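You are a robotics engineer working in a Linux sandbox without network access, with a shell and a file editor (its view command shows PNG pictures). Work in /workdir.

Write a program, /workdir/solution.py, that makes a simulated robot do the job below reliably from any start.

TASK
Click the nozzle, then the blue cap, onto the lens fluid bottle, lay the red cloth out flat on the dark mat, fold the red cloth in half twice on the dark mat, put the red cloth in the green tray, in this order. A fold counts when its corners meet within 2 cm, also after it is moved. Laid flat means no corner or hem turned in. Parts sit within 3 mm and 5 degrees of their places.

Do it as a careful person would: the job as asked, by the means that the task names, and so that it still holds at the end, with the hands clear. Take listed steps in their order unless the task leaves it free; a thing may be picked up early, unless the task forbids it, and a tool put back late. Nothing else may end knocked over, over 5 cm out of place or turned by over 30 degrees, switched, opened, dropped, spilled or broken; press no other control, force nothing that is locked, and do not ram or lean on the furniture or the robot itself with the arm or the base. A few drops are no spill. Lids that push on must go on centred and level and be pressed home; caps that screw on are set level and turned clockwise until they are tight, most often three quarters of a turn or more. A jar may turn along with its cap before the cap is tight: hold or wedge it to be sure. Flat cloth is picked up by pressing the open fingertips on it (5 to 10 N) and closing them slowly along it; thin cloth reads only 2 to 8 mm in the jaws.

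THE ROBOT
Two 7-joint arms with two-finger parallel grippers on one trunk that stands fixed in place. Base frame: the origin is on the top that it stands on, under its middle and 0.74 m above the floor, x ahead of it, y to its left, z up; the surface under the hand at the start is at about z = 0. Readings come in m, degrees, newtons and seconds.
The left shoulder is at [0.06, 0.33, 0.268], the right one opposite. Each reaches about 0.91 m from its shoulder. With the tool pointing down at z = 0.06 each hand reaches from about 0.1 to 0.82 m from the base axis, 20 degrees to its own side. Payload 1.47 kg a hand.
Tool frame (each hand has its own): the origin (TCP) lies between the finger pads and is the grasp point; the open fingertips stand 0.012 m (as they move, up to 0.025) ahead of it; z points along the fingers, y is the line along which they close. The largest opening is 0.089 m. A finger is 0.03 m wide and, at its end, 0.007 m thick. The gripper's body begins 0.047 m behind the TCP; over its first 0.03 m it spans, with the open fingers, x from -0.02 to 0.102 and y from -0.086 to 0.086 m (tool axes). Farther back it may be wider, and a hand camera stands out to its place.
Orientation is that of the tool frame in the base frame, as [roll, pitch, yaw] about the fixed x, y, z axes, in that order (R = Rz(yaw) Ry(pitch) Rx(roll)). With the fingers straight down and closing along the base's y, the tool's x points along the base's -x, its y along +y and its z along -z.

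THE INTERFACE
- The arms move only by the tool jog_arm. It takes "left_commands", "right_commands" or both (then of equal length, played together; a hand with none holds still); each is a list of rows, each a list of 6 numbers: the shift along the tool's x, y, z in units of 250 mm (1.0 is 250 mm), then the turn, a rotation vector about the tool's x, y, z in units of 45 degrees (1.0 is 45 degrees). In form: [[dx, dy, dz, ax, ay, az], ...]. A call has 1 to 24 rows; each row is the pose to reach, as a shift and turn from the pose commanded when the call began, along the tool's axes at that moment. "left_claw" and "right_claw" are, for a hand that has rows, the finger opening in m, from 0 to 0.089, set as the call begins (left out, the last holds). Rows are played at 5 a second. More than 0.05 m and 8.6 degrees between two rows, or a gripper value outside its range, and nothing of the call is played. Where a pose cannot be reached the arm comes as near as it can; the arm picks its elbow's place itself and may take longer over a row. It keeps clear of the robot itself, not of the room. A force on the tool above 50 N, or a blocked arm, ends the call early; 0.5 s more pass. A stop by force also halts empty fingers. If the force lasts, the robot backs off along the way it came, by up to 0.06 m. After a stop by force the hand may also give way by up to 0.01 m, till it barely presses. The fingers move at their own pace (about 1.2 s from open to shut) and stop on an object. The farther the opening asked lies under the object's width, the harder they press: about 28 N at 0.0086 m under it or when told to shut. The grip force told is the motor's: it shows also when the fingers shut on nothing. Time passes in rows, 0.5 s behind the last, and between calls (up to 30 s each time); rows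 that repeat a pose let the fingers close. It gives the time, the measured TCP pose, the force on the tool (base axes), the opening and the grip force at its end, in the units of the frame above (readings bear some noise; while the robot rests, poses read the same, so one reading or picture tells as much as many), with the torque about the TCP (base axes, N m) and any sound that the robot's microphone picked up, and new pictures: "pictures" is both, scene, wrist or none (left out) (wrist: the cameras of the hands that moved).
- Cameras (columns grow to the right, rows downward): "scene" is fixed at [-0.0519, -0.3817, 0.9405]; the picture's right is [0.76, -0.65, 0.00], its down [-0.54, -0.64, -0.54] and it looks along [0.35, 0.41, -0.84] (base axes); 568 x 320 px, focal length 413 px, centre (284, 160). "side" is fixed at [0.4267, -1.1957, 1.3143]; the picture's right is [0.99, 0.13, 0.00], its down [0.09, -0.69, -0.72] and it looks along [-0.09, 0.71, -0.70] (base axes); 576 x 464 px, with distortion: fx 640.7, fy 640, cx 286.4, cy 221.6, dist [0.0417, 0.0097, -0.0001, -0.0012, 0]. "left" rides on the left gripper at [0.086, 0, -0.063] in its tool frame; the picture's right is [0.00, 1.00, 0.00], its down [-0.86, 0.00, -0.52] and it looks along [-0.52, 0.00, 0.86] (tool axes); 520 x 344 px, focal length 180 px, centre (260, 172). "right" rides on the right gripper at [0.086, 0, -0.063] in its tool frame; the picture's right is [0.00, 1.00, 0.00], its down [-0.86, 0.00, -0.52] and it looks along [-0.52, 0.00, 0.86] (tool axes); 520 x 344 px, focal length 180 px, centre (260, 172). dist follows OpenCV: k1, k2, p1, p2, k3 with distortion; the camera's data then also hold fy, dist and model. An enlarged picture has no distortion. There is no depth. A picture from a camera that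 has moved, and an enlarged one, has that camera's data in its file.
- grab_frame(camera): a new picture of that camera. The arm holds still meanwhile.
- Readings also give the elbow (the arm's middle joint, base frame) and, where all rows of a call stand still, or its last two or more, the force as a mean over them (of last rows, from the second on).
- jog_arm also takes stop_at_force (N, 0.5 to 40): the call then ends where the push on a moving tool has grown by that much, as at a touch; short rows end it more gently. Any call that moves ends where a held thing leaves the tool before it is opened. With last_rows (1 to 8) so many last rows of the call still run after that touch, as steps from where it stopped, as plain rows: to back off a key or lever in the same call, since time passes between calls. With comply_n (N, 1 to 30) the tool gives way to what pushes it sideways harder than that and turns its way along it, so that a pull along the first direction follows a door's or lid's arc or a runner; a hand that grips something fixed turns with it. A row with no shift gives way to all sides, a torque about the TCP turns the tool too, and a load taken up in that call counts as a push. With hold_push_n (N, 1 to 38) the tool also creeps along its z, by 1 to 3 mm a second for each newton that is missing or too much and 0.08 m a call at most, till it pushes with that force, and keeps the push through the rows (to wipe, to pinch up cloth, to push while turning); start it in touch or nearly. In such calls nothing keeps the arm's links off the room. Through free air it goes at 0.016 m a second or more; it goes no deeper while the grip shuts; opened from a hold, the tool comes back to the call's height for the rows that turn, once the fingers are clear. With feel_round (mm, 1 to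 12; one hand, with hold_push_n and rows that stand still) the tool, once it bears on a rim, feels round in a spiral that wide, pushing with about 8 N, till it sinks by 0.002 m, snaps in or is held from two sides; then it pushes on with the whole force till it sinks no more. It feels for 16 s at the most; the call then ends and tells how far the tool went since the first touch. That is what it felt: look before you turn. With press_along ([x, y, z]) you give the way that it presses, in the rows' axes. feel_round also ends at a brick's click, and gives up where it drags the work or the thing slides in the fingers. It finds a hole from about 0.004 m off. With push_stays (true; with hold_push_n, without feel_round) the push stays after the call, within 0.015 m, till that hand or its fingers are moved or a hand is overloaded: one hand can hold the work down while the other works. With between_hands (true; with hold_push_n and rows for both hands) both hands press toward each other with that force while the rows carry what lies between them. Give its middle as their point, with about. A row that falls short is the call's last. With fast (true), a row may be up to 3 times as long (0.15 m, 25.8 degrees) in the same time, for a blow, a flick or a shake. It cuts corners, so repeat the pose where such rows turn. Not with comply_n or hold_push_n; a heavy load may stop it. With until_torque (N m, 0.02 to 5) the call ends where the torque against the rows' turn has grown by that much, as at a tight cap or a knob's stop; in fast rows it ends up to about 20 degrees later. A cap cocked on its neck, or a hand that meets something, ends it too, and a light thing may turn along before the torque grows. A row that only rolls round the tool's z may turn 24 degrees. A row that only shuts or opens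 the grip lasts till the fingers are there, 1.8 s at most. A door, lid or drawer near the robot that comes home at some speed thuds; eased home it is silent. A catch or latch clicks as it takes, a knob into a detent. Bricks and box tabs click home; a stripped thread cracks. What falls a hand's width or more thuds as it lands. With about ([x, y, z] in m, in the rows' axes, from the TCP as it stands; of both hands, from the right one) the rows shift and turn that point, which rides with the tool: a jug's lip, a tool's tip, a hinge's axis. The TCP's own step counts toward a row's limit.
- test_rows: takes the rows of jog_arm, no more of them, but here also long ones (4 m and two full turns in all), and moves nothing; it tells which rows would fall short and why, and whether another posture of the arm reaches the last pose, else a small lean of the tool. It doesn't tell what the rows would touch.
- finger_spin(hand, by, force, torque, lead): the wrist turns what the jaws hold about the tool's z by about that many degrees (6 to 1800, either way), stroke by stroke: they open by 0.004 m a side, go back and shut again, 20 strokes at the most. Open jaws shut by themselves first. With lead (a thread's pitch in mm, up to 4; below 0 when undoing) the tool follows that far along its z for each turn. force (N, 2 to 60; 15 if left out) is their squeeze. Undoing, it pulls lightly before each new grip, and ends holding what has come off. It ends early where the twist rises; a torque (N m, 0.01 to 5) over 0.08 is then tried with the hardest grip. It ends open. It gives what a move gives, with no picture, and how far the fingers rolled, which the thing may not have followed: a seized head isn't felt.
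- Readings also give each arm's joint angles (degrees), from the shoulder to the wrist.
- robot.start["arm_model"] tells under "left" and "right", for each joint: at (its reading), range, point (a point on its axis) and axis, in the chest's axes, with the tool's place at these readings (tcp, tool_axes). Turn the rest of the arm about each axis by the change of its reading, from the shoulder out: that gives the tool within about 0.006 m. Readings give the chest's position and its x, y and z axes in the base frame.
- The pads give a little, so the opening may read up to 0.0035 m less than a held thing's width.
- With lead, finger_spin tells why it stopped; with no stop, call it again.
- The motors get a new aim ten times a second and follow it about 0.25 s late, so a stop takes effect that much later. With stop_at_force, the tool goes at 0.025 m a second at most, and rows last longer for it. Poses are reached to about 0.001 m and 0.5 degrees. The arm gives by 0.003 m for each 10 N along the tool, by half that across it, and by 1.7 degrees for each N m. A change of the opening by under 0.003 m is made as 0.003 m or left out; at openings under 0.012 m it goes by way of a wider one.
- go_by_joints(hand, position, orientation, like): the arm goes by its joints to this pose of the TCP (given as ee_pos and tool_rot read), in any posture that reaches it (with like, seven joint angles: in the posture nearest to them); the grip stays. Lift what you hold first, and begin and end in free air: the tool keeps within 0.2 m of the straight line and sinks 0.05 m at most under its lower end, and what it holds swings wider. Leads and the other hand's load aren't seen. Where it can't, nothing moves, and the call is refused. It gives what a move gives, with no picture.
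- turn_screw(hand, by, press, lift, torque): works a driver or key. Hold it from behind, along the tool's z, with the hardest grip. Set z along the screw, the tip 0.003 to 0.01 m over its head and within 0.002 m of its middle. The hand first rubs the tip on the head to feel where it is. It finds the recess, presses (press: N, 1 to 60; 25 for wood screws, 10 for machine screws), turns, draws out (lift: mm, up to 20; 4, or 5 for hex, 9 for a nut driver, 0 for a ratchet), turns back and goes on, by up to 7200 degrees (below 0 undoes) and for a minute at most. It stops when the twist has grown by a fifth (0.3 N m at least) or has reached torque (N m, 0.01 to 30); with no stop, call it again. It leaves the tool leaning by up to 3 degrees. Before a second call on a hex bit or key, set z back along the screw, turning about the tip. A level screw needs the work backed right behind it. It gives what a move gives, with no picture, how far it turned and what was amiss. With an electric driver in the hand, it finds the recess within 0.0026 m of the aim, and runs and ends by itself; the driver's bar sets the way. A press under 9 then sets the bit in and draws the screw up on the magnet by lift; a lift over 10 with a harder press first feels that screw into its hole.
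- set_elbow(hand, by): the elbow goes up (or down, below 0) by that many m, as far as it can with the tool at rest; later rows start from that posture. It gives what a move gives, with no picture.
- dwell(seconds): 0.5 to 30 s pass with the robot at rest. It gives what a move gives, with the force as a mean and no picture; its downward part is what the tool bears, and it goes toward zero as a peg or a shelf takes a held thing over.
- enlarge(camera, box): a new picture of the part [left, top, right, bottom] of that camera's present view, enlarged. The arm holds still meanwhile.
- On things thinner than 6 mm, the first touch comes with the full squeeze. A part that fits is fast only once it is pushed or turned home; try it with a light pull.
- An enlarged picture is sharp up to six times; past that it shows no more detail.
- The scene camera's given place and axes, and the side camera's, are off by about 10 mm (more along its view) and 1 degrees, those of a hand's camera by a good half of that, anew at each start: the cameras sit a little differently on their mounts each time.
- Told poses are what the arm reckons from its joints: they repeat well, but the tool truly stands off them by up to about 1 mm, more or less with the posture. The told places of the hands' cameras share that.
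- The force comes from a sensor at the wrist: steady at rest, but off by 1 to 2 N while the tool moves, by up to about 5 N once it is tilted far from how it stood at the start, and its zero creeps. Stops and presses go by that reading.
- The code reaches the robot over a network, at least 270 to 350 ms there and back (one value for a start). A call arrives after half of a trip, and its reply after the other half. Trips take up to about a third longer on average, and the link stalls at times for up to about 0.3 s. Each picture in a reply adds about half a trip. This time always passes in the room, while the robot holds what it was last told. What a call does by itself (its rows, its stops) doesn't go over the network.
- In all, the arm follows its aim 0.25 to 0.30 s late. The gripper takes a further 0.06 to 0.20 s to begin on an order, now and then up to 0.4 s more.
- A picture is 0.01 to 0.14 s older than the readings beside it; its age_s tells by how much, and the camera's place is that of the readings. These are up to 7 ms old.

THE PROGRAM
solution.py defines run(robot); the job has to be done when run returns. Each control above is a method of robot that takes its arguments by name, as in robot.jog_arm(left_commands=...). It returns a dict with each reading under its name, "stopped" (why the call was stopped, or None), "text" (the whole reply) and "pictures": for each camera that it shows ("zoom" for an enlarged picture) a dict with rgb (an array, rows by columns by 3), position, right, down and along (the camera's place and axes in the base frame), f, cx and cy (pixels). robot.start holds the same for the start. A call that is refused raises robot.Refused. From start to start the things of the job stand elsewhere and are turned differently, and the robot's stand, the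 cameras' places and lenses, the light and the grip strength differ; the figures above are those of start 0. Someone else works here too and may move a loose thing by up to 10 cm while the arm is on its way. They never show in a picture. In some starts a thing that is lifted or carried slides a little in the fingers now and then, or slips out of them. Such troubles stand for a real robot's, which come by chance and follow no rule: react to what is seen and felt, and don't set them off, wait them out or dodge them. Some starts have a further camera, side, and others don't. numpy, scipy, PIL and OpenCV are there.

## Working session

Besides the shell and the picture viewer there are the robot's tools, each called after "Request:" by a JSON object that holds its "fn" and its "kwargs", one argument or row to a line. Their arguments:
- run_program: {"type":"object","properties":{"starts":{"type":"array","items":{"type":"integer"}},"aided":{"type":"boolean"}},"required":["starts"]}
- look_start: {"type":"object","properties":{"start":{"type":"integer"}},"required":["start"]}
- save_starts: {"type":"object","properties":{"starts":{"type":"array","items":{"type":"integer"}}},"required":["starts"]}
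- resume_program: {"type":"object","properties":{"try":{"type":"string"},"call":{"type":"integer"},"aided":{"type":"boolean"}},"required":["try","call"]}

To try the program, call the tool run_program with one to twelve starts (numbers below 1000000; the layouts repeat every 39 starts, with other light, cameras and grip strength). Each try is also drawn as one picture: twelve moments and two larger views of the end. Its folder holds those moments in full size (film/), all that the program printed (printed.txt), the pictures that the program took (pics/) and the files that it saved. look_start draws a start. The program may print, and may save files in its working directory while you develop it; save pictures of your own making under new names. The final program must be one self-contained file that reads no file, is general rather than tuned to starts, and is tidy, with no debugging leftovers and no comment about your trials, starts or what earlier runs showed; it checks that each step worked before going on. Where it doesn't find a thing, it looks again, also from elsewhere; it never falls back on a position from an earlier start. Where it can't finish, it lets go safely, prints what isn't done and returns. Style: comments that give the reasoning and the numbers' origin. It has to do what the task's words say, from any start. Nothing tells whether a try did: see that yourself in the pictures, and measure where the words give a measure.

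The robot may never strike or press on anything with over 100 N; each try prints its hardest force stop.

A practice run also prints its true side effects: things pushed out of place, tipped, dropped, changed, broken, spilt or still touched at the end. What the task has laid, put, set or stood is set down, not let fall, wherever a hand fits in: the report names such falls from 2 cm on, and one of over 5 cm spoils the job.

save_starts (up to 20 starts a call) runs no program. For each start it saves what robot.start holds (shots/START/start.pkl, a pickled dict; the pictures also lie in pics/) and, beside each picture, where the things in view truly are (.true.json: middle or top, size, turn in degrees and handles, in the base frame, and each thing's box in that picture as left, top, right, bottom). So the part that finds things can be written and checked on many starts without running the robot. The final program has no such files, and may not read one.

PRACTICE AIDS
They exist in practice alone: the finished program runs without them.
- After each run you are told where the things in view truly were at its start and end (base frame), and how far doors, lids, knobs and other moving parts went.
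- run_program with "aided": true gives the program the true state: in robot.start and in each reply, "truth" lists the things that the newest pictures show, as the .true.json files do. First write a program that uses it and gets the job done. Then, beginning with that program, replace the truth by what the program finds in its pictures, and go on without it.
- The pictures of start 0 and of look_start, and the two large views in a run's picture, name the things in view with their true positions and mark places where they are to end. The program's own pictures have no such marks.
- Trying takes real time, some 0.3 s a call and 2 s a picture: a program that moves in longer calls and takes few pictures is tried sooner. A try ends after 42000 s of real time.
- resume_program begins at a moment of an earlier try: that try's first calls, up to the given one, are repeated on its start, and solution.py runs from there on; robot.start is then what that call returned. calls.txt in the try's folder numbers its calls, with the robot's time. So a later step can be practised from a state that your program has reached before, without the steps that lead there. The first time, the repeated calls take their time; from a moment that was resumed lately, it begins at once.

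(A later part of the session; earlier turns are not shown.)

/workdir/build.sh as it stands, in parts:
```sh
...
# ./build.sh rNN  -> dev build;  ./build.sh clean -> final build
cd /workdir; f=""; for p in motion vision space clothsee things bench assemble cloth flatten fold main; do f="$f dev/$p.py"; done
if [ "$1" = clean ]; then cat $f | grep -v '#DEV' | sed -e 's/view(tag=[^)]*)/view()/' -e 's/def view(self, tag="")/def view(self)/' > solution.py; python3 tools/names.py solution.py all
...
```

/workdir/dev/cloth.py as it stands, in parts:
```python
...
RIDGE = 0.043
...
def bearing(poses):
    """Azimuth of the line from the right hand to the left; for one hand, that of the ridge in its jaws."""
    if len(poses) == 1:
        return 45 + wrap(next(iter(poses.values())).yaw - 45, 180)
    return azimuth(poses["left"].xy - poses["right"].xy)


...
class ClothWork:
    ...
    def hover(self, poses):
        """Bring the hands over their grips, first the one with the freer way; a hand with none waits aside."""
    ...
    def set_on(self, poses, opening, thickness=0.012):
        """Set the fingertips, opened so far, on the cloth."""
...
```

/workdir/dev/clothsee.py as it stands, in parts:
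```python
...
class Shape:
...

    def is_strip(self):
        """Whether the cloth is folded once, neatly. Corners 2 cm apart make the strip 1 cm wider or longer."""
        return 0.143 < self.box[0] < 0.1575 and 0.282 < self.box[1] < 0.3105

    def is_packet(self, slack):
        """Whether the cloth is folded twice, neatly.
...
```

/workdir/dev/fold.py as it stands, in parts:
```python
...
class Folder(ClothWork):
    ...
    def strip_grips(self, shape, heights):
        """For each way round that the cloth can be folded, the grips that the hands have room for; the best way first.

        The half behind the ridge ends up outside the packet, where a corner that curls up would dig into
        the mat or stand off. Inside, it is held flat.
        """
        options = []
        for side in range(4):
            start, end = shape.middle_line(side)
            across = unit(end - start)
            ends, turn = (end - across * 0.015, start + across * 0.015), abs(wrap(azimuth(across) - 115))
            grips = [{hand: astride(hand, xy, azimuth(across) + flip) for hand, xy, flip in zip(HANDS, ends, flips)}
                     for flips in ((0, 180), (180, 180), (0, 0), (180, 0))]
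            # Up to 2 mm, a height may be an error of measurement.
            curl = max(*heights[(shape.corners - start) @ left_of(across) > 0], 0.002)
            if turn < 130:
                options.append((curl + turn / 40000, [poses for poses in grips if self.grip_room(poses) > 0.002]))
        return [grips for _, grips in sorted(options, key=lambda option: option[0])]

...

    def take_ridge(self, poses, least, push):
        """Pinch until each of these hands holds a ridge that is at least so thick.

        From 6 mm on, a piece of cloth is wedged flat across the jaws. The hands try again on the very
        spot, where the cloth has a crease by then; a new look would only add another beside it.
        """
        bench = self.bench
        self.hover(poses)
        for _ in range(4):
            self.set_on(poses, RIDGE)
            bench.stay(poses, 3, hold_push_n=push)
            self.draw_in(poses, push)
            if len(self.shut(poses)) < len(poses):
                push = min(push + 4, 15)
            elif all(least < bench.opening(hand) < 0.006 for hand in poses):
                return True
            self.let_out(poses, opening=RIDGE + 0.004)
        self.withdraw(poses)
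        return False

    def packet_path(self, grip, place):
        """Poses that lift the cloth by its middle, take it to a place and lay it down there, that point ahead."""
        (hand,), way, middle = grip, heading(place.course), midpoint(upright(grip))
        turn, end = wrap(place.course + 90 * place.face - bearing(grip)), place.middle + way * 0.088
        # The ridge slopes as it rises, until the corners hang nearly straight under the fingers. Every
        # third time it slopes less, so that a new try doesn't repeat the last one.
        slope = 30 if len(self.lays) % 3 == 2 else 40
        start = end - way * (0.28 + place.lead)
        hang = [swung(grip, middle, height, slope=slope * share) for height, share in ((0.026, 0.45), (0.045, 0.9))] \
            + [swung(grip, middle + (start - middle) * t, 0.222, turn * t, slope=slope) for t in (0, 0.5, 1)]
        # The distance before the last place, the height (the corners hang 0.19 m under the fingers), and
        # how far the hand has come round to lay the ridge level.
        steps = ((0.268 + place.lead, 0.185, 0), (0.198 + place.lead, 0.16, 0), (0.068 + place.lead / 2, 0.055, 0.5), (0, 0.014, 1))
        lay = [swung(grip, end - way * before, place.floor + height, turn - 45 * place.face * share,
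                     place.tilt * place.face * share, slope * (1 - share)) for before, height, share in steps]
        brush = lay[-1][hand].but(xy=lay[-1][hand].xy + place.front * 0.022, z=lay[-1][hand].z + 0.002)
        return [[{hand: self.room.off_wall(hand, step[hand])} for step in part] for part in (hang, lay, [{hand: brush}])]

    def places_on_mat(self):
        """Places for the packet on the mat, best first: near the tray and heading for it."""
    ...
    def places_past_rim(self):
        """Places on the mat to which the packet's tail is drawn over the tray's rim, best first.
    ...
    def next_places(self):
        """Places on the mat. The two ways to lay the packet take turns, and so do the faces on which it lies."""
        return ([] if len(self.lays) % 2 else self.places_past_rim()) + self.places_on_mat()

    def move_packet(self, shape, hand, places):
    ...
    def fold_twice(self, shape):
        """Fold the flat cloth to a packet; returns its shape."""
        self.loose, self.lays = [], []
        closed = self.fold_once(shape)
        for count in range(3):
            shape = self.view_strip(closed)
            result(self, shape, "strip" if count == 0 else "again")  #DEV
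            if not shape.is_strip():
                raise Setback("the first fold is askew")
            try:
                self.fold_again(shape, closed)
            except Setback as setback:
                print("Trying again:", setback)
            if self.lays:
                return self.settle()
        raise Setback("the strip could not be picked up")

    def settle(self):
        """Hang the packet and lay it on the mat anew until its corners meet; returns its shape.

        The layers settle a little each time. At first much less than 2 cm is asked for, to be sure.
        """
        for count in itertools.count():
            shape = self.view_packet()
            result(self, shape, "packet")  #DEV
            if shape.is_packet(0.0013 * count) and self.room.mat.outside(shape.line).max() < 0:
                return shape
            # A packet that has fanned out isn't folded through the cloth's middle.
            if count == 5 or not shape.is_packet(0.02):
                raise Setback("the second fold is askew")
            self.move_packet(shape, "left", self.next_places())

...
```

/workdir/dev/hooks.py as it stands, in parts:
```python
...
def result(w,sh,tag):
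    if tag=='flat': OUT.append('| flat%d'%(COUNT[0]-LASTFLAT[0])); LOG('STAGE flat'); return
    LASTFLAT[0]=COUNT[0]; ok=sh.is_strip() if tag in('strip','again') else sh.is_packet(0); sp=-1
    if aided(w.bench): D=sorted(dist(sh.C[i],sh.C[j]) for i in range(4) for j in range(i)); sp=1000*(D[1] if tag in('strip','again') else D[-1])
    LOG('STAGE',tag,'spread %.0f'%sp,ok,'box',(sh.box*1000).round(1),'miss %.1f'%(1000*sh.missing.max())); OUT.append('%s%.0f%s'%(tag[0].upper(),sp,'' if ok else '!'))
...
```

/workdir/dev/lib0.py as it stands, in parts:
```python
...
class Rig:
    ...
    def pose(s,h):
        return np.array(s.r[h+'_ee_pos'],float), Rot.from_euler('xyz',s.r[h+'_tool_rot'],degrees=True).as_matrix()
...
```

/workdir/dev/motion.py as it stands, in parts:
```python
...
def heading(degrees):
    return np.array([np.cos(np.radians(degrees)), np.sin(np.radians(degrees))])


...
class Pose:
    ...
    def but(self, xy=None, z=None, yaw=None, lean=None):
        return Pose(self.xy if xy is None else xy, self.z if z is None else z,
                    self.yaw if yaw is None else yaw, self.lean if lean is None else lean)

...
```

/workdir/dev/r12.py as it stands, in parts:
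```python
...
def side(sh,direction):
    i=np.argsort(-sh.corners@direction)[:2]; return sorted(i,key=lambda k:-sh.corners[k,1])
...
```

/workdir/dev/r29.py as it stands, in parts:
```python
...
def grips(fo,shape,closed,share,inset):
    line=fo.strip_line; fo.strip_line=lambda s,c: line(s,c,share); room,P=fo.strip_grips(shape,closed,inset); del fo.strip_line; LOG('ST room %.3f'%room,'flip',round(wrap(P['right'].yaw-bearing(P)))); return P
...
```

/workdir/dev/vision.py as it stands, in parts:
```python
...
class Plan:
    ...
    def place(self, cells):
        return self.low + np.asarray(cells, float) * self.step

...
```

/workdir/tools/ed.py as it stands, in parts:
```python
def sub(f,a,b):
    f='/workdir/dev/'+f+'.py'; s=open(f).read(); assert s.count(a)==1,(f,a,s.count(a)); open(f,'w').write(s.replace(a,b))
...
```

```bash
cd /workdir; cat dev/motion.py dev/bench.py
```

```text
import collections
import itertools
import re

import cv2
import numpy as np
from scipy import ndimage, optimize
from scipy.spatial.transform import Rotation

HANDS = ("left", "right")
OTHER = {"left": "right", "right": "left"}
SHOULDER = {"left": np.array([0.06, 0.33, 0.268]), "right": np.array([0.06, -0.33, 0.268])}
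ROW_TIME = 0.2      # rows are played at 5 a second
MAX_ROWS = 24       # rows in one call
OPEN = 0.089        # largest opening of the jaws


class Failed(Exception):
    """A step did not work; the message says which."""


class Setback(Exception):
    """A move on the cloth went amiss; the hands are free again, and it can be tried anew."""


def unit(v):
    v = np.asarray(v, float)
    return v / max(np.linalg.norm(v), 1e-12)


def dist(a, b):
    return float(np.linalg.norm(np.subtract(a, b)))


def azimuth(v):
    return float(np.degrees(np.arctan2(v[1], v[0])))


def heading(degrees):
    return np.array([np.cos(np.radians(degrees)), np.sin(np.radians(degrees))])


def left_of(v):
    return np.array([-v[1], v[0]])


def wrap(degrees, period=360.0):
    return (degrees + period / 2) % period - period / 2


class Pose:
    """A pose of the tool: the TCP, the azimuth of the camera's side (yaw), and a lean.

    The yaw is not wrapped, so it also says which way round the wrist has to turn. The lean is a
    level vector, in degrees, toward which the fingers point away from straight down.
    """

    def __init__(self, xy, z, yaw, lean=(0.0, 0.0)):
        self.p = np.array([xy[0], xy[1], z], float)
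        self.yaw = float(yaw)
        self.lean = np.array(lean, float)

    @property
    def xy(self):
        return self.p[:2]

    @property
    def z(self):
        return self.p[2]

    @property
    def R(self):
        tip = Rotation.from_rotvec([self.lean[1], -self.lean[0], 0.0], degrees=True)
        return (tip * Rotation.from_euler("xyz", [180, 0, self.yaw], degrees=True)).as_matrix()

    @staticmethod
    def from_matrix(p, R, yaw_near):
        lean = unit(R[:2, 2]) * np.degrees(np.arccos(np.clip(-R[2, 2], -1, 1)))
        upright = Rotation.from_rotvec([-lean[1], lean[0], 0.0], degrees=True).as_matrix() @ R
        return Pose(p, p[2], yaw_near + wrap(azimuth(upright[:, 0]) - yaw_near), lean)

    def but(self, xy=None, z=None, yaw=None, lean=None):
        return Pose(self.xy if xy is None else xy, self.z if z is None else z,
                    self.yaw if yaw is None else yaw, self.lean if lean is None else lean)

    def toward(self, other, t):
        p = self.p + (other.p - self.p) * t
        return Pose(p, p[2], self.yaw + (other.yaw - self.yaw) * t,
                    self.lean + (other.lean - self.lean) * t)


def arm_azimuth(hand, xy):
    return azimuth(np.asarray(xy)[:2] - SHOULDER[hand][:2])


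def arm_radius(hand, xy):
    return dist(np.asarray(xy)[:2], SHOULDER[hand][:2])


def wrist_yaw(hand, xy, yaw, period=360.0):
    """The equal of this yaw that leaves the last joint nearest the middle of its range."""
    middle = arm_azimuth(hand, xy)
    return middle + wrap(yaw - middle, period)


def stretch(hand, pose):
    """Distance from shoulder to wrist centre (arm model: 0.247 m up the tool, 0.076 m inward)."""
    along = pose.R[:, 2]
    flange = pose.p - 0.247 * along - SHOULDER[hand]
    return float(np.linalg.norm(flange - 0.076 * unit(flange - along * (flange @ along))))


def within_reach(hand, pose):
    """The pose, leant outward or inward as far as the arm needs.

    By the arm model the wrist can be 0.135 to 0.649 m from the shoulder; these limits leave some bend.
    """
    outward = heading(arm_azimuth(hand, pose.xy)) * (1 if stretch(hand, pose) > 0.4 else -1)
    for lean in range(0, 70, 2):
        leant = pose.but(lean=pose.lean + outward * lean)
        if 0.155 < stretch(hand, leant) < 0.62:
            break
    return leant


class Arms:
    """The robot's two arms, moved in base coordinates."""

    def __init__(self, robot):
        self.robot = robot
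        self.reading = robot.start
        self.aim = {hand: self.measured(hand) for hand in HANDS}
        self.pushed = set()
        self.snaps = 0

    def note(self, reply):
        if "left_ee_pos" in reply:
            self.reading = reply
            self.snaps += reply["text"].count("snap")
        return reply

    def measured(self, hand):
        p = np.array(self.reading[hand + "_ee_pos"], float)
        R = Rotation.from_euler("xyz", self.reading[hand + "_tool_rot"], degrees=True).as_matrix()
        # The last joint tells which turn the wrist is on; the two arms are mirror images.
        joint = self.reading[hand + "_joint angles"][6]
        return Pose.from_matrix(p, R, arm_azimuth(hand, p) + (joint if hand == "left" else -joint))

    def opening(self, hand):
        return self.reading[hand + "_grip_width"]

    def force(self, hand):
        return np.array(self.reading[hand + "_contact_force"], float)

    def rows(self, hand, poses):
        p, R = self.aim[hand].p, self.aim[hand].R
        return [[*map(float, R.T @ (pose.p - p) / 0.25),
                 *map(float, Rotation.from_matrix(R.T @ pose.R).as_rotvec(degrees=True) / 45)]
                for pose in poses]

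    def play(self, paths, claw=None, **options):
        """Play equally long lists of poses, one a row. True if they were all reached."""
        first = 0
        while first < len(next(iter(paths.values()))):
            call = dict(options)
            for hand, path in paths.items():
                call[hand + "_commands"] = self.rows(hand, path[first:first + MAX_ROWS])
                if claw is not None and first == 0:
                    call[hand + "_claw"] = float(claw)
            reply = self.note(self.robot.jog_arm(**call))
            cut = bool(reply["stopped"]) or "out of reach" in reply["text"]
            for hand, path in paths.items():
                # A held push leaves the commanded pose deeper than the tool, by an untold amount;
                # the two agree again once the tool has been moved into free air.
                last = path[first:first + MAX_ROWS][-1]
                if "hold_push_n" in options:
                    self.pushed.add(hand)
                    last = self.measured(hand)
                elif hand in self.pushed and last.z > self.aim[hand].z + 0.01:
                    self.pushed.remove(hand)
                    last = self.measured(hand)
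                self.aim[hand] = self.measured(hand) if cut else last
            # The robot also tells of a lost thing when fingers merely come off one; the grips are checked afterwards.
            lost = re.search(r"row (\d+) [^:]*: the held thing left", reply["text"])
            if lost:
                rest = {hand: path[first + int(lost[1]) - 1:] for hand, path in paths.items()}
                lead = self.paths({hand: path[0] for hand, path in rest.items()}, 0.15, 30)
                return self.play({hand: lead[hand] + rest[hand][1:] for hand in paths}, **options)
            if cut:
                return False
            first += MAX_ROWS
        return True

    def paths(self, goals, speed, turn):
        """Rows that go through poses (a pose or a list for each hand) in straight lines, the hands in step."""
        paths = {hand: [self.aim[hand]] for hand in goals}
        for leg in zip(*(goal if isinstance(goal, list) else [goal] for goal in goals.values())):
            starts = [path[-1] for path in paths.values()]
            seconds = max(max(dist(a.p, b.p) / speed, (abs(a.yaw - b.yaw) + dist(a.lean, b.lean)) / turn)
                          for a, b in zip(starts, leg))
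            count = max(1, int(np.ceil(seconds / ROW_TIME)))
            for path, a, b in zip(paths.values(), starts, leg):
                path += [a.toward(b, step / count) for step in range(1, count + 1)]
        return {hand: path[1:] for hand, path in paths.items()}

    def move(self, goals, speed=0.22, turn=40.0, rest=0, **options):
        """Go through poses at so many m and degrees a second, and rest for so many rows."""
        return self.play({hand: path + path[-1:] * rest for hand, path in self.paths(goals, speed, turn).items()}, **options)

    def can_go(self, goals):
        """Whether the robot, by its own reckoning, could go through these poses from here."""
        reply = self.robot.test_rows(**{hand + "_commands": self.rows(hand, path) for hand, path in goals.items()})
        LOG("TEST", reply["text"][:230])  #DEV
        return "would fall short" not in reply["text"]

    def swing(self, hand, pose):
        """Go through free air by the joints, to the posture with the elbow straight up.

        Left to themselves over many moves, the elbows wander outward until they meet a wall.
        """
        side = 1 if hand == "right" else -1
        bearing, radius = arm_azimuth(hand, pose.xy), arm_radius(hand, pose.xy)
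        # Shoulder, elbow and wrist pitch need only be rough; these hold for a hand held high.
        like = [side * bearing, 170 * (radius - 0.47), 0, 195 - 190 * radius, 0, 75, side * (bearing - pose.yaw)]
        turn = Rotation.from_matrix(pose.R).as_euler("xyz", degrees=True)
        reply = self.note(self.robot.go_by_joints(hand=hand, position=pose.p.tolist(), orientation=turn.tolist(),
                                                  like=[float(angle) for angle in like]))
        self.aim[hand] = self.measured(hand)
        self.pushed.discard(hand)
        return not reply["stopped"]

    def stay(self, hands, rows=1, **options):
        return self.play({hand: [self.aim[hand]] * rows for hand in hands}, **options)

FINGERTIP = 0.025   # nearly shut, the fingertips stand this far ahead of the TCP
CLEAR = 0.20        # at this height the fingers pass over everything on the table
NEAR = 0.42         # this near its shoulder a hand can swing and turn clear of the wall
# Views of the table before the robot (hand, place and height of the camera, yaw), each wrist turned three ways.
SURVEY = (("right", (0.36, 0.0), 0.36, -80), ("right", (0.26, -0.03), 0.40, 10), ("right", (0.28, 0.03), 0.42, 100),
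          ("left", (0.38, 0.18), 0.45, 0), ("left", (0.36, 0.12), 0.36, -100), ("left", (0.38, 0.25), 0.40, 90))


def drawn_in(hand, pose):
    return pose.but(xy=SHOULDER[hand][:2] + NEAR * heading(arm_azimuth(hand, pose.xy)), z=min(pose.z, 0.35), lean=(0, 0))


def by_fingertips(hand, xy, yaw, lean=(0.0, 0.0)):
    """The pose whose shut fingertips touch the table at xy."""
    pose = within_reach(hand, Pose(xy, FINGERTIP, wrist_yaw(hand, xy, yaw), lean))
    return pose.but(xy=pose.xy - FINGERTIP * pose.R[:2, 2])


def astride(hand, xy, yaw, lean=(0.0, 0.0)):
    """The pose whose open fingertips touch the table to both sides of xy.

    For reach it may only lean along the gap between them, or one finger would stay in the air. It
    then stands on the fingers' rear corners, 15 mm from their middle, so it goes forward for that.
    """
    yaw = wrist_yaw(hand, xy, yaw)
    for more in sorted(range(-39, 40, 3), key=abs):
        pose = Pose(xy + heading(yaw) * np.clip(more / 600, -0.01, 0.01), FINGERTIP, yaw, lean + heading(yaw) * more)
        pose = pose.but(xy=pose.xy - FINGERTIP * pose.R[:2, 2])
        if 0.148 < stretch(hand, pose) < 0.635:
            return pose
    return Pose(xy, FINGERTIP, yaw, lean)


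class Bench(Arms):
    """The arms with their cameras, and what they have found out about the table."""

    def __init__(self, robot):
        super().__init__(robot)
        self.room = Room()
        self.mounts = {hand: np.zeros(6) for hand in HANDS}
        # Where a hand waits: high, on its own side, out of the other hand's way and view.
        self.parking = {"left": Pose((0.26, 0.48), 0.28, 10), "right": Pose((0.33, -0.38), 0.30, 0)}

    def go(self, hand, pose):
        """Take an empty hand to a pose high over the table, with its fingers open. True if it got there."""
        if self.aim[hand].z < CLEAR - 0.01 or self.opening(hand) < OPEN - 0.005:
            self.move({hand: self.aim[hand].but(z=max(CLEAR, self.aim[hand].z))}, claw=OPEN)
        stops = [pose]
        if self.room.mat is not None and self.arc_room(hand, self.aim[hand], pose) < 0.02:
            stops = [drawn_in(hand, end) for end in (self.aim[hand], pose) if arm_radius(hand, end.xy) > NEAR + 0.01] + stops
        for stop in stops:
            try:
                if not self.swing(hand, stop):
                    return False
            except self.robot.Refused:
                if self.room.mat is None or self.room.before_wall(body(hand, within_reach(hand, stop))) > 0:
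                    self.move({hand: within_reach(hand, stop)}, rest=1, stop_at_force=15)
        return dist(self.aim[hand].p, pose.p) < 0.015

    def arc_room(self, hand, a, b):
        """Going by its joints, a hand swings round its shoulder; how far from the wall does it stay at the least?"""
        radius = max(arm_radius(hand, a.xy), arm_radius(hand, b.xy))
        bearings = np.linspace(arm_azimuth(hand, a.xy), arm_azimuth(hand, b.xy), 9)
        poses = [a.toward(b, t).but(xy=SHOULDER[hand][:2] + radius * heading(bearing))
                 for t, bearing in zip(np.linspace(0, 1, 9), bearings)]
        return min(self.room.before_wall(body(hand, pose)[:9]) for pose in poses)

    def park(self, hand):
        if dist(self.aim[hand].p, self.parking[hand].p) > 0.01:
            self.go(hand, self.parking[hand])

    def picture(self, hand):
        """A new picture. The camera's told place strays from the told tool by a millimetre, so it is worked out anew."""
        data = self.note(self.robot.grab_frame(camera=hand))["pictures"][hand]
        pose = self.measured(hand)
        return Picture({**data, "position": pose.p + pose.R @ CAMERA_IN_TOOL}, self.mounts[hand])

    def close_up(self, hand, picture, points, border=8):
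        """An enlarged picture of the part of the present view that holds these points."""
        pixels = picture.project(points)
        low = np.maximum(pixels.min(axis=0) - border, 0)
        high = np.minimum(pixels.max(axis=0) + border, picture.rgb.shape[1::-1])
        box = [int(edge) for edge in (*low, *high)]
        data = self.robot.enlarge(camera=hand, box=box)["pictures"]["zoom"]
        return Picture({**data, "position": picture.data["position"]}, self.mounts[hand])

    def look(self, hand, xy, height, yaw):
        if self.room.mat is not None:
            # The walls behind the mat and to its left leave no room to look from farther out.
            xy = np.minimum(xy, self.room.mat.middle + (0.17, 0.25))
        # Nor can the arm fold up so far as to look down close by its shoulder.
        xy = xy + heading(arm_azimuth(hand, xy)) * max(0.2 - arm_radius(hand, xy), 0)
        self.park(OTHER[hand])
        self.go(hand, camera_over(hand, xy, height, yaw))
        return self.picture(hand)

    def survey(self):
        """Find the mat and the tray, and calibrate both hand cameras on the mat's edges."""
        self.park("left")
        views = []
        for aside in (0.0, -0.06, 0.06):
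            for hand, (x, y), height, yaw in SURVEY:
                views.append((hand, self.look(hand, (x, y + aside), height, yaw).data))
            mat = find_mat([Picture(data) for _, data in views])
            if mat is not None:
                mounts, mat, error = calibrate(views, mat)
                LOG("CALIB", error, mat.middle, mat.size, mounts)  #DEV
                if error < 0.6 and dist(mat.size, MAT_SIZE) < 0.015:
                    self.mounts, self.room.mat = mounts, mat
                    self.parking["left"] = Pose((0.26, max(0.48, mat.middle[1] + 0.36)), 0.28, 10)
                    return self.find_tray()
        raise Failed("the dark mat is nowhere in sight")

    def find_tray(self):
        """Look for the tray beside the mat, and measure it from straight above."""
        mat = self.room.mat
        around = mat.middle + (0.1, -0.35) if self.room.tray is None else self.room.tray.middle
        for turn in (0, 0, -30, 30, 0):
            tray = spot_tray(self.look("right", around, 0.42, turn), mat)
            if tray is None:
                around = around + (-0.06, turn / 200)
            elif dist(tray.middle, around) < 0.07 and np.abs(tray.size - TRAY_SIZE).max() < 0.012:
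                self.room.tray = Rectangle(tray.middle, tray.yaw, (TRAY_SIZE, TRAY_SIZE))
                LOG("TRAY", tray.middle, tray.yaw, tray.size, tr(self, "green tray"))  #DEV
                return
            else:
                around = np.minimum(tray.middle, mat.middle + 0.2)
        # With the cloth over its rim the tray can't be measured, and its last place stands.
        if self.room.tray is None:
            raise Failed("the green tray is nowhere in sight")

    def touch(self, hand, pose, thickness=0.012):
        """Lower the hand at this place until the fingertips meet what lies there, no thicker than told."""
        # The force reading wavers while the tool moves, so a stop in mid-air is no touch.
        for _ in range(3):
            self.move({hand: pose.but(z=FINGERTIP - 0.02)}, speed=0.025, stop_at_force=3)
            if self.aim[hand].z < FINGERTIP + thickness:
                return True
        return False

    def shift(self, hands, by=(0.0, 0.0), up=0.0, **options):
        return self.move({hand: self.aim[hand].but(xy=self.aim[hand].xy + by, z=self.aim[hand].z + up)
                          for hand in hands}, **options)

    def rise(self, hands, z=CLEAR, **options):
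        return self.move({hand: within_reach(hand, self.aim[hand].but(z=z)) for hand in hands}, **options)
```

```bash
cd /workdir; cp dev/fold.py dev/fold_v19.py; cp dev/clothsee.py dev/clothsee_v4.py; cat tools/ed.py; python3 - <<'EOF'
exec(open('/workdir/tools/ed.py').read())
# 1
sub('fold','''        # The ridge slopes as it rises, until the corners hang nearly straight under the fingers. Every
        # third time it slopes less, so that a new try doesn't repeat the last one.
        slope = 30 if len(self.lays) % 3 == 2 else 40
''','''        # The ridge slopes as it rises, until the corners hang nearly straight under the fingers. Every
        # third time on the mat it slopes more, so that a new try doesn't repeat the last one.
        slope = 46 if len(self.lays) % 3 == 2 and not place.floor else 40
''')
sub('fold','''        """Places on the mat. The two ways to lay the packet take turns, and so do the faces on which it lies."""
        return ([] if len(self.lays) % 2 else self.places_past_rim()) + self.places_on_mat()
''','''        """Places on the mat; those that do without the rim are for when there is no room beside the tray."""
        return self.places_past_rim() + self.places_on_mat()
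''')
sub('fold','''        The layers settle a little each time. At first much less than 2 cm is asked for, to be sure.
''','''        The layers settle a little each time, so it is done once at least. At first much less than 2 cm is
        asked for, to be sure.
''')
sub('fold','''            if shape.is_packet(0.0013 * count) and''','''            if count and shape.is_packet(0.0013 * count) and''')
# 2
sub('fold','curl + turn / 40000','curl + turn / 100000')
# 3
sub('fold','''        From 6 mm on, a piece of cloth is wedged flat across the jaws. The hands try again on the very
        spot, where the cloth has a crease by then; a new look would only add another beside it.
        """
        bench = self.bench
        self.hover(poses)
        for _ in range(4):
            self.set_on(poses, RIDGE)
''','''        From 6 mm on, a piece of cloth is wedged flat across the jaws. The hands then try again without
        a new look, which would only add a crease beside the first: on the very spot, then a quarter of
        the cloth's bending length to either side.
        """
        bench = self.bench
        self.hover(grips)
        for aside in (0.0, 0.0, 0.0035, -0.0035):
            poses = {hand: pose.but(xy=pose.xy + heading(bearing(grips) + 90) * aside) for hand, pose in grips.items()}
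            self.set_on(poses, RIDGE)
''')
sub('fold','def take_ridge(self, poses, least, push):','def take_ridge(self, grips, least, push):')
# 4
sub('clothsee','''    def is_strip(self):''','''    def is_strip(self, slack):''')
sub('clothsee','''        return 0.143 < self.box[0] < 0.1575 and 0.282 < self.box[1] < 0.3105''','''        return 0.143 - slack < self.box[0] < 0.1575 + slack and 0.282 - slack < self.box[1] < 0.3105 + slack''')
sub('fold','''            if not shape.is_strip():
''','''            # A ridge that has been raised and let go again ruffles the strip a little.
            if not shape.is_strip(0.005 if count else 0.0):
''')
sub('hooks','sh.is_strip() if','sh.is_strip(0) if')
EOF
grep -n "PINCH\|STAGE\|FOLD1" runs/090_start33/log.txt | head -40; grep -n "PINCH\|STAGE\|FOLD1" runs/090_start30/log.txt | tail -20
```

```text
def sub(f,a,b):
    f='/workdir/dev/'+f+'.py'; s=open(f).read(); assert s.count(a)==1,(f,a,s.count(a)); open(f,'w').write(s.replace(a,b))
def between(f,a,z,b):
    f='/workdir/dev/'+f+'.py'; s=open(f).read(); i=s.index(a); j=s.index(z,i) if z else len(s); open(f,'w').write(s[:i]+b+s[j:])
30:PINCH [('left', 0.0029, 28.0), ('right', 0.002, 28.4)]
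58:PINCH [('left', 0.002, 27.7), ('right', 0.002, 27.8)]
108:STAGE flat
111:FOLD1 125 [0.4645 0.233 ] 88 tilt 35
125:PINCH [('left', 0.002, 27.8), ('right', 0.002, 28.2)]
142:STAGE strip spread 5 True box [150.9 299.2] miss 2.1
154:PINCH [('left', 0.002, 28.1)]
166:PINCH [('left', 0.002, 27.9)]
178:PINCH [('left', 0.002, 27.2)]
190:PINCH [('left', 0.0097, 21.8)]
198:STAGE again spread 6 False box [158.7 296.6] miss 10.1
213:PINCH [('left', 0.0033, 27.7), ('right', 0.002, 27.6)]
223:PINCH [('left', 0.0055, 3.6)]
233:PINCH [('left', 0.0033, 27.7)]
243:PINCH [('left', 0.0035, 28.4)]
253:PINCH [('left', 0.0029, 27.7)]
280:PINCH [('left', 0.0035, 28.2), ('right', 0.0033, 27.4)]
291:PINCH [('left', 0.0029, 28.2), ('right', 0.0033, 10.9)]
302:PINCH [('left', 0.0117, 16.6), ('right', 0.0029, 27.0)]
313:PINCH [('left', 0.0103, 28.0), ('right', 0.0059, 16.7)]
324:PINCH [('left', 0.0099, 28.2), ('right', 0.0055, 20.7)]
352:PINCH [('left', 0.0029, 27.7), ('right', 0.002, 28.6)]
362:PINCH [('left', 0.0033, 27.7)]
372:PINCH [('left', 0.0033, 28.2)]
382:PINCH [('left', 0.0029, 27.7)]
392:PINCH [('left', 0.0029, 27.4)]
36:PINCH [('left', 0.0043, 4.6), ('right', 0.0031, 28.0)]
63:PINCH [('left', 0.0094, 28.1), ('right', 0.002, 28.4)]
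91:PINCH [('left', 0.002, 23.3), ('right', 0.002, 28.2)]
117:PINCH [('left', 0.002, 28.3), ('right', 0.002, 25.5)]
161:PINCH [('left', 0.002, 27.4), ('right', 0.002, 27.6)]
206:PINCH [('left', 0.002, 27.8), ('right', 0.002, 25.4)]
249:PINCH [('left', 0.002, 28.6), ('right', 0.002, 27.1)]
316:STAGE flat
319:FOLD1 125 [0.4655 0.2008] 91 tilt 35
332:PINCH [('left', 0.002, 27.5), ('right', 0.002, 27.5)]
348:STAGE strip spread 5 True box [151.3 299.4] miss 2.5
360:PINCH [('left', 0.002, 27.9)]
372:PINCH [('left', 0.002, 27.8)]
384:PINCH [('left', 0.002, 27.6)]
396:PINCH [('left', 0.0027, 28.0)]
408:STAGE packet spread 65 False box [171.  185.7] miss 48.4
```

```bash
cd /workdir; cat > /tmp/pin.py <<'EOF'
import glob,re,collections
seqs=collections.Counter(); seq1=collections.Counter()
for f in sorted(glob.glob('runs/0[789]*_start*/log.txt')):
    L=open(f).read().split('\n'); mode=None; cur=[]
    for l in L:
        if 'STAGE strip' in l or 'STAGE again' in l: 
            if mode==1 and cur: seq1[' '.join(cur)]+=1
            if mode==2 and cur: seqs[' '.join(cur)+' X']+=1
            mode=2; cur=[]
        elif 'FOLD1' in l: mode=1; cur=[]
        elif 'STAGE packet' in l and mode==2:
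            sp=re.search(r'spread (\d+)',l)[1]
            if len(cur)>1: print(f.split('/')[1],cur,sp)
            seqs[' '.join(cur)]+=1; mode=None
        elif 'LOOK' in l and ' flat ' in l: mode=None
        elif 'PINCH' in l and mode:
            w=[float(x) for x in re.findall(r"', ([0-9.]+),",l)]
            if mode==2: cur.append('0' if w[0]<.0006 else 's' if w[0]<=.0026 else 'D' if w[0]<.006 else 'W')
            else: cur.append(''.join('0' if x<.0006 else 's' if x<.006 else 'W' for x in w))
print(seqs.most_common()); print(seq1.most_common())
EOF
python3 /tmp/pin.py
```

```text
Traceback (most recent call last):
  File "/tmp/pin.py", line 18, in <module>
    if mode==2: cur.append('0' if w[0]<.0006 else 's' if w[0]<=.0026 else 'D' if w[0]<.006 else 'W')
                                  ~^^^
IndexError: list index out of range
```

```bash
cd /workdir; sed -i "s/            if mode==2: cur.append/            if not w: continue\n            if mode==2: cur.append/" /tmp/pin.py; sed -i "s/runs\/0\[789\]\*_start/runs\/0[89]*_start/" /tmp/pin.py; python3 /tmp/pin.py; sed -n 142,192p runs/090_start33/log.txt | cut -c1-220
```

```text
082_start11 ['s', 'D'] 33
082_start12 ['s', 's', 'D'] 45
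082_start2 ['s', 's', 'D'] 73
082_start22 ['s', 'D'] 24
082_start23 ['s', 'D'] 23
082_start3 ['s', 'D'] 19
082_start6 ['s', 'D'] 17
083_start5 ['s', 'D'] 34
083_start7 ['s', 's', 'D'] 10
083_start9 ['s', 'D'] 28
090_start30 ['s', 's', 's', 'D'] 65
090_start32 ['s', 'D'] 8
[('D', 29), ('s D', 8), ('s', 3), ('s s D', 3), ('s s s D', 1), ('s s s W X', 1)]
[('ss', 46), ('Ws Ws Ws ss', 1)]
STAGE strip spread 5 True box [150.9 299.2] miss 2.1
PACKET room 0.023 Place(middle=array([0.4296, 0.1599]), course=120, face=-1, tilt=35, floor=0.0, lead=0) yaw [37] tray 1
OFF before 2 e [147, 148, -147, -144] u [-134, -129, -136, -132]
  #134 go_by_joints t284.0 real1002 {'hand': 'left'} | l n0 [0.451, 0.225, 0.1994] F[0.3, -0.1, 0.4] w0.0889 g0.0 J[4, -10, 10, 133, 2, 58, 50] 
  #135 jog_arm t285.9 real1004 {'left_claw': 0.043} | l n5 [0.4514, 0.2247, 0.0506] F[0.3, 0.0, 0.0] w0.0425 g0.0 J[4, 7, 11, 142, -2, 30, 53] 
  #136 jog_arm t288.2 real1013 {'stop_at_force': 3} | l n10 [0.452, 0.2254, 0.026] F[0.7, -0.2, 1.1] w0.0425 g0.3 J[5, 11, 10, 143, -4, 26, 54] stopped in row 8 (left hand): the force on the tool changed by as much as wa
  #137 jog_arm t289.7 real1025 {'hold_push_n': 5} | l n3 [0.4522, 0.2253, 0.0258] F[-0.7, 0.3, 4.9] w0.0429 g0.4 J[5, 11, 10, 142, -4, 26, 54] 
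  #138 jog_arm t291.5 real1034 {'hold_push_n': 5, 'left_claw': 0.0305} | l n2 [0.4519, 0.2252, 0.0267] F[-0.2, 0.7, 6.8] w0.0297 g1.4 J[4, 11, 10, 142, -4, 26, 54] 
  #139 jog_arm t293.3 real1047 {'hold_push_n': 5, 'left_claw': 0.018} | l n2 [0.4507, 0.2246, 0.027] F[0.7, -0.1, 4.7] w0.018 g1.1 J[5, 11, 10, 143, -5, 27, 55] 
  #140 jog_arm t295.2 real1060 {'hold_push_n': 5, 'left_claw': 0.0055} | l n2 [0.4505, 0.2253, 0.0266] F[0.4, 0.0, 4.4] w0.0048 g0.1 J[4, 11, 10, 143, -4, 26, 55] 
  #141 jog_arm t296.9 real1072 {'left_claw': 0.0} | l n1 [0.4501, 0.2254, 0.0265] F[0.7, -0.1, 3.8] w0.002 g27.8 J[4, 11, 10, 143, -4, 26, 54] 
  #142 jog_arm t298.4 real1082 {} | l n3 [0.4493, 0.2255, 0.0448] F[0.2, 0.1, -0.3] w0.002 g28.1 J[4, 8, 10, 143, -2, 30, 54] 
PINCH [('left', 0.002, 28.1)]
  #143 jog_arm t299.4 real1093 {} | l n1 [0.4502, 0.2258, 0.0297] F[0.3, 0.0, 0.2] w0.002 g28.1 J[5, 10, 10, 143, -4, 27, 54] 
  #144 jog_arm t300.7 real1102 {'hold_push_n': 5} | l n2 [0.4501, 0.2255, 0.0268] F[0.2, 0.2, 1.3] w0.002 g27.5 J[5, 11, 10, 143, -4, 26, 54] 
  #145 jog_arm t302.9 real1114 {'hold_push_n': 5, 'left_claw': 0.047} | l n3 [0.4506, 0.2253, 0.0251] F[-1.1, 0.2, 5.7] w0.0473 g0.6 J[5, 11, 10, 143, -4, 26, 55] 
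  #146 jog_arm t304.2 real1119 {'left_claw': 0.043} | l n2 [0.4495, 0.2253, 0.0472] F[0.1, -0.1, -0.1] w0.0429 g0.1 J[5, 7, 10, 143, -3, 30, 54] 
  #147 jog_arm t306.3 real1126 {'stop_at_force': 3} | l n9 [0.4504, 0.2256, 0.0259] F[0.6, 0.2, 1.2] w0.0429 g0.1 J[5, 11, 10, 143, -4, 26, 55] stopped in row 7 (left hand): the force on the tool changed by as much as wa
  #148 jog_arm t307.8 real1135 {'hold_push_n': 5} | l n3 [0.4509, 0.2255, 0.0257] F[-0.7, 0.3, 4.8] w0.0431 g0.3 J[5, 11, 10, 143, -4, 26, 55] 
  #149 jog_arm t309.2 real1143 {'hold_push_n': 5, 'left_claw': 0.0305} | l n2 [0.4521, 0.2251, 0.0267] F[-0.4, 0.3, 6.5] w0.0308 g1.1 J[5, 11, 10, 143, -4, 26, 55] 
  #150 jog_arm t311.0 real1156 {'hold_push_n': 5, 'left_claw': 0.018} | l n2 [0.451, 0.2247, 0.0269] F[0.1, 0.4, 6.0] w0.0167 g0.9 J[5, 11, 10, 143, -4, 27, 55] 
  #151 jog_arm t312.5 real1168 {'hold_push_n': 5, 'left_claw': 0.0055} | l n2 [0.4511, 0.2255, 0.0266] F[0.2, 0.0, 5.9] w0.004 g0.0 J[5, 11, 10, 142, -5, 27, 55] 
  #152 jog_arm t313.9 real1177 {'left_claw': 0.0} | l n1 [0.4508, 0.2258, 0.0265] F[0.4, -0.1, 3.7] w0.002 g28.4 J[5, 11, 10, 142, -4, 27, 54] 
  #153 jog_arm t315.4 real1186 {} | l n3 [0.4497, 0.2257, 0.0445] F[0.0, 0.0, 0.0] w0.002 g27.9 J[4, 8, 10, 142, -3, 30, 53] 
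PINCH [('left', 0.002, 27.9)]
  #154 jog_arm t316.4 real1194 {} | l n1 [0.4497, 0.2261, 0.0294] F[0.2, 0.0, 0.1] w0.002 g28.0 J[5, 11, 10, 142, -4, 28, 54] 
  #155 jog_arm t317.7 real1204 {'hold_push_n': 5} | l n2 [0.4498, 0.2259, 0.0266] F[0.0, 0.0, 1.0] w0.002 g28.4 J[5, 11, 10, 142, -4, 27, 54] 
  #156 jog_arm t319.9 real1215 {'hold_push_n': 5, 'left_claw': 0.047} | l n3 [0.4509, 0.2257, 0.025] F[-0.7, 0.2, 6.0] w0.0473 g0.7 J[5, 12, 10, 142, -4, 27, 54] 
  #157 jog_arm t321.2 real1219 {'left_claw': 0.043} | l n2 [0.4499, 0.225, 0.0467] F[0.4, 0.1, -0.2] w0.0425 g0.0 J[5, 8, 10, 142, -3, 30, 54] 
  #158 jog_arm t323.3 real1225 {'stop_at_force': 3} | l n9 [0.4509, 0.2248, 0.0258] F[-0.3, 0.0, 1.8] w0.0425 g0.3 J[5, 11, 9, 142, -4, 27, 55] stopped in row 7 (left hand): the force on the tool changed by as much as wa
  #159 jog_arm t324.8 real1232 {'hold_push_n': 5} | l n3 [0.4513, 0.225, 0.0257] F[-1.0, 0.1, 4.7] w0.0425 g0.2 J[5, 11, 9, 142, -4, 26, 55] 
  #160 jog_arm t326.0 real1238 {'hold_push_n': 5, 'left_claw': 0.0305} | l n2 [0.4521, 0.2253, 0.0266] F[0.2, 0.3, 7.3] w0.0308 g1.5 J[5, 11, 9, 143, -4, 26, 55] 
  #161 jog_arm t327.8 real1250 {'hold_push_n': 5, 'left_claw': 0.018} | l n2 [0.4508, 0.2257, 0.0267] F[0.2, 0.4, 6.5] w0.0167 g0.4 J[5, 11, 10, 143, -4, 26, 54] 
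  #162 jog_arm t329.1 real1259 {'hold_push_n': 5, 'left_claw': 0.0055} | l n2 [0.451, 0.2241, 0.0267] F[0.3, -1.3, 5.5] w0.004 g3.7 J[5, 11, 10, 143, -4, 26, 55] 
  #163 jog_arm t330.6 real1269 {'left_claw': 0.0} | l n1 [0.4505, 0.224, 0.0266] F[0.9, -0.5, 3.9] w0.002 g28.0 J[5, 11, 10, 143, -4, 26, 55] 
  #164 jog_arm t332.0 real1278 {} | l n3 [0.4486, 0.2247, 0.0439] F[0.2, 0.1, 0.0] w0.002 g27.2 J[5, 8, 10, 143, -3, 29, 54] 
PINCH [('left', 0.002, 27.2)]
  #165 jog_arm t333.1 real1284 {} | l n1 [0.4494, 0.2242, 0.0307] F[0.3, -0.4, -0.1] w0.002 g27.6 J[5, 10, 10, 143, -4, 27, 55] 
  #166 jog_arm t334.3 real1292 {'hold_push_n': 5} | l n2 [0.4495, 0.2244, 0.027] F[0.3, 0.2, 0.4] w0.002 g27.4 J[5, 11, 9, 143, -4, 26, 55] 
  #167 jog_arm t336.4 real1303 {'hold_push_n': 5, 'left_claw': 0.047} | l n3 [0.4506, 0.2244, 0.025] F[-1.1, 0.8, 6.3] w0.0475 g1.4 J[5, 11, 9, 143, -4, 26, 55] 
  #168 jog_arm t337.6 real1307 {'left_claw': 0.043} | l n2 [0.4499, 0.2255, 0.0478] F[0.4, -0.2, -0.1] w0.0425 g0.1 J[5, 7, 10, 143, -3, 30, 54] 
  #169 jog_arm t339.8 real1313 {'stop_at_force': 3} | l n9 [0.4507, 0.2253, 0.026] F[0.4, 0.1, 0.7] w0.0425 g0.4 J[5, 11, 9, 143, -4, 26, 55] stopped in row 6 (left hand): the force on the tool changed by as much as was 
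  #170 jog_arm t341.2 real1320 {'hold_push_n': 5} | l n3 [0.451, 0.2251, 0.0257] F[-0.2, 1.0, 6.3] w0.0429 g0.4 J[5, 11, 9, 143, -4, 26, 55] 
  #171 jog_arm t343.0 real1330 {'hold_push_n': 5, 'left_claw': 0.0305} | l n2 [0.4521, 0.2243, 0.0267] F[-1.1, 0.0, 8.7] w0.0297 g0.5 J[5, 11, 9, 142, -4, 27, 54] 
  #172 jog_arm t344.4 real1339 {'hold_push_n': 5, 'left_claw': 0.018} | l n2 [0.4507, 0.2251, 0.0268] F[-0.1, -0.2, 6.3] w0.0172 g0.8 J[5, 11, 9, 143, -4, 27, 55] 
  #173 jog_arm t345.8 real1349 {'hold_push_n': 5, 'left_claw': 0.0055} | l n2 [0.4505, 0.2254, 0.0268] F[0.6, -0.6, 3.6] w0.0108 g14.0 J[5, 11, 9, 143, -4, 26, 55] 
  #174 jog_arm t347.1 real1359 {'left_claw': 0.0} | l n1 [0.4509, 0.2253, 0.0268] F[0.0, -0.9, 4.1] w0.0097 g22.5 J[6, 11, 9, 143, -4, 26, 55] 
  #175 jog_arm t348.3 real1369 {} | l n2 [0.4501, 0.226, 0.0447] F[0.4, -0.2, -0.2] w0.0097 g21.8 J[5, 8, 10, 143, -3, 30, 54] 
PINCH [('left', 0.0097, 21.8)]
  #176 jog_arm t349.4 real1378 {} | l n1 [0.45, 0.2262, 0.0299] F[0.3, 0.0, 1.1] w0.0092 g21.5 J[5, 10, 9, 143, -4, 27, 55] 
  #177 jog_arm t350.6 real1386 {'hold_push_n': 5} | l n2 [0.4501, 0.2259, 0.0279] F[0.1, 0.3, 2.4] w0.0092 g21.5 J[5, 11, 9, 143, -4, 27, 55] 
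```

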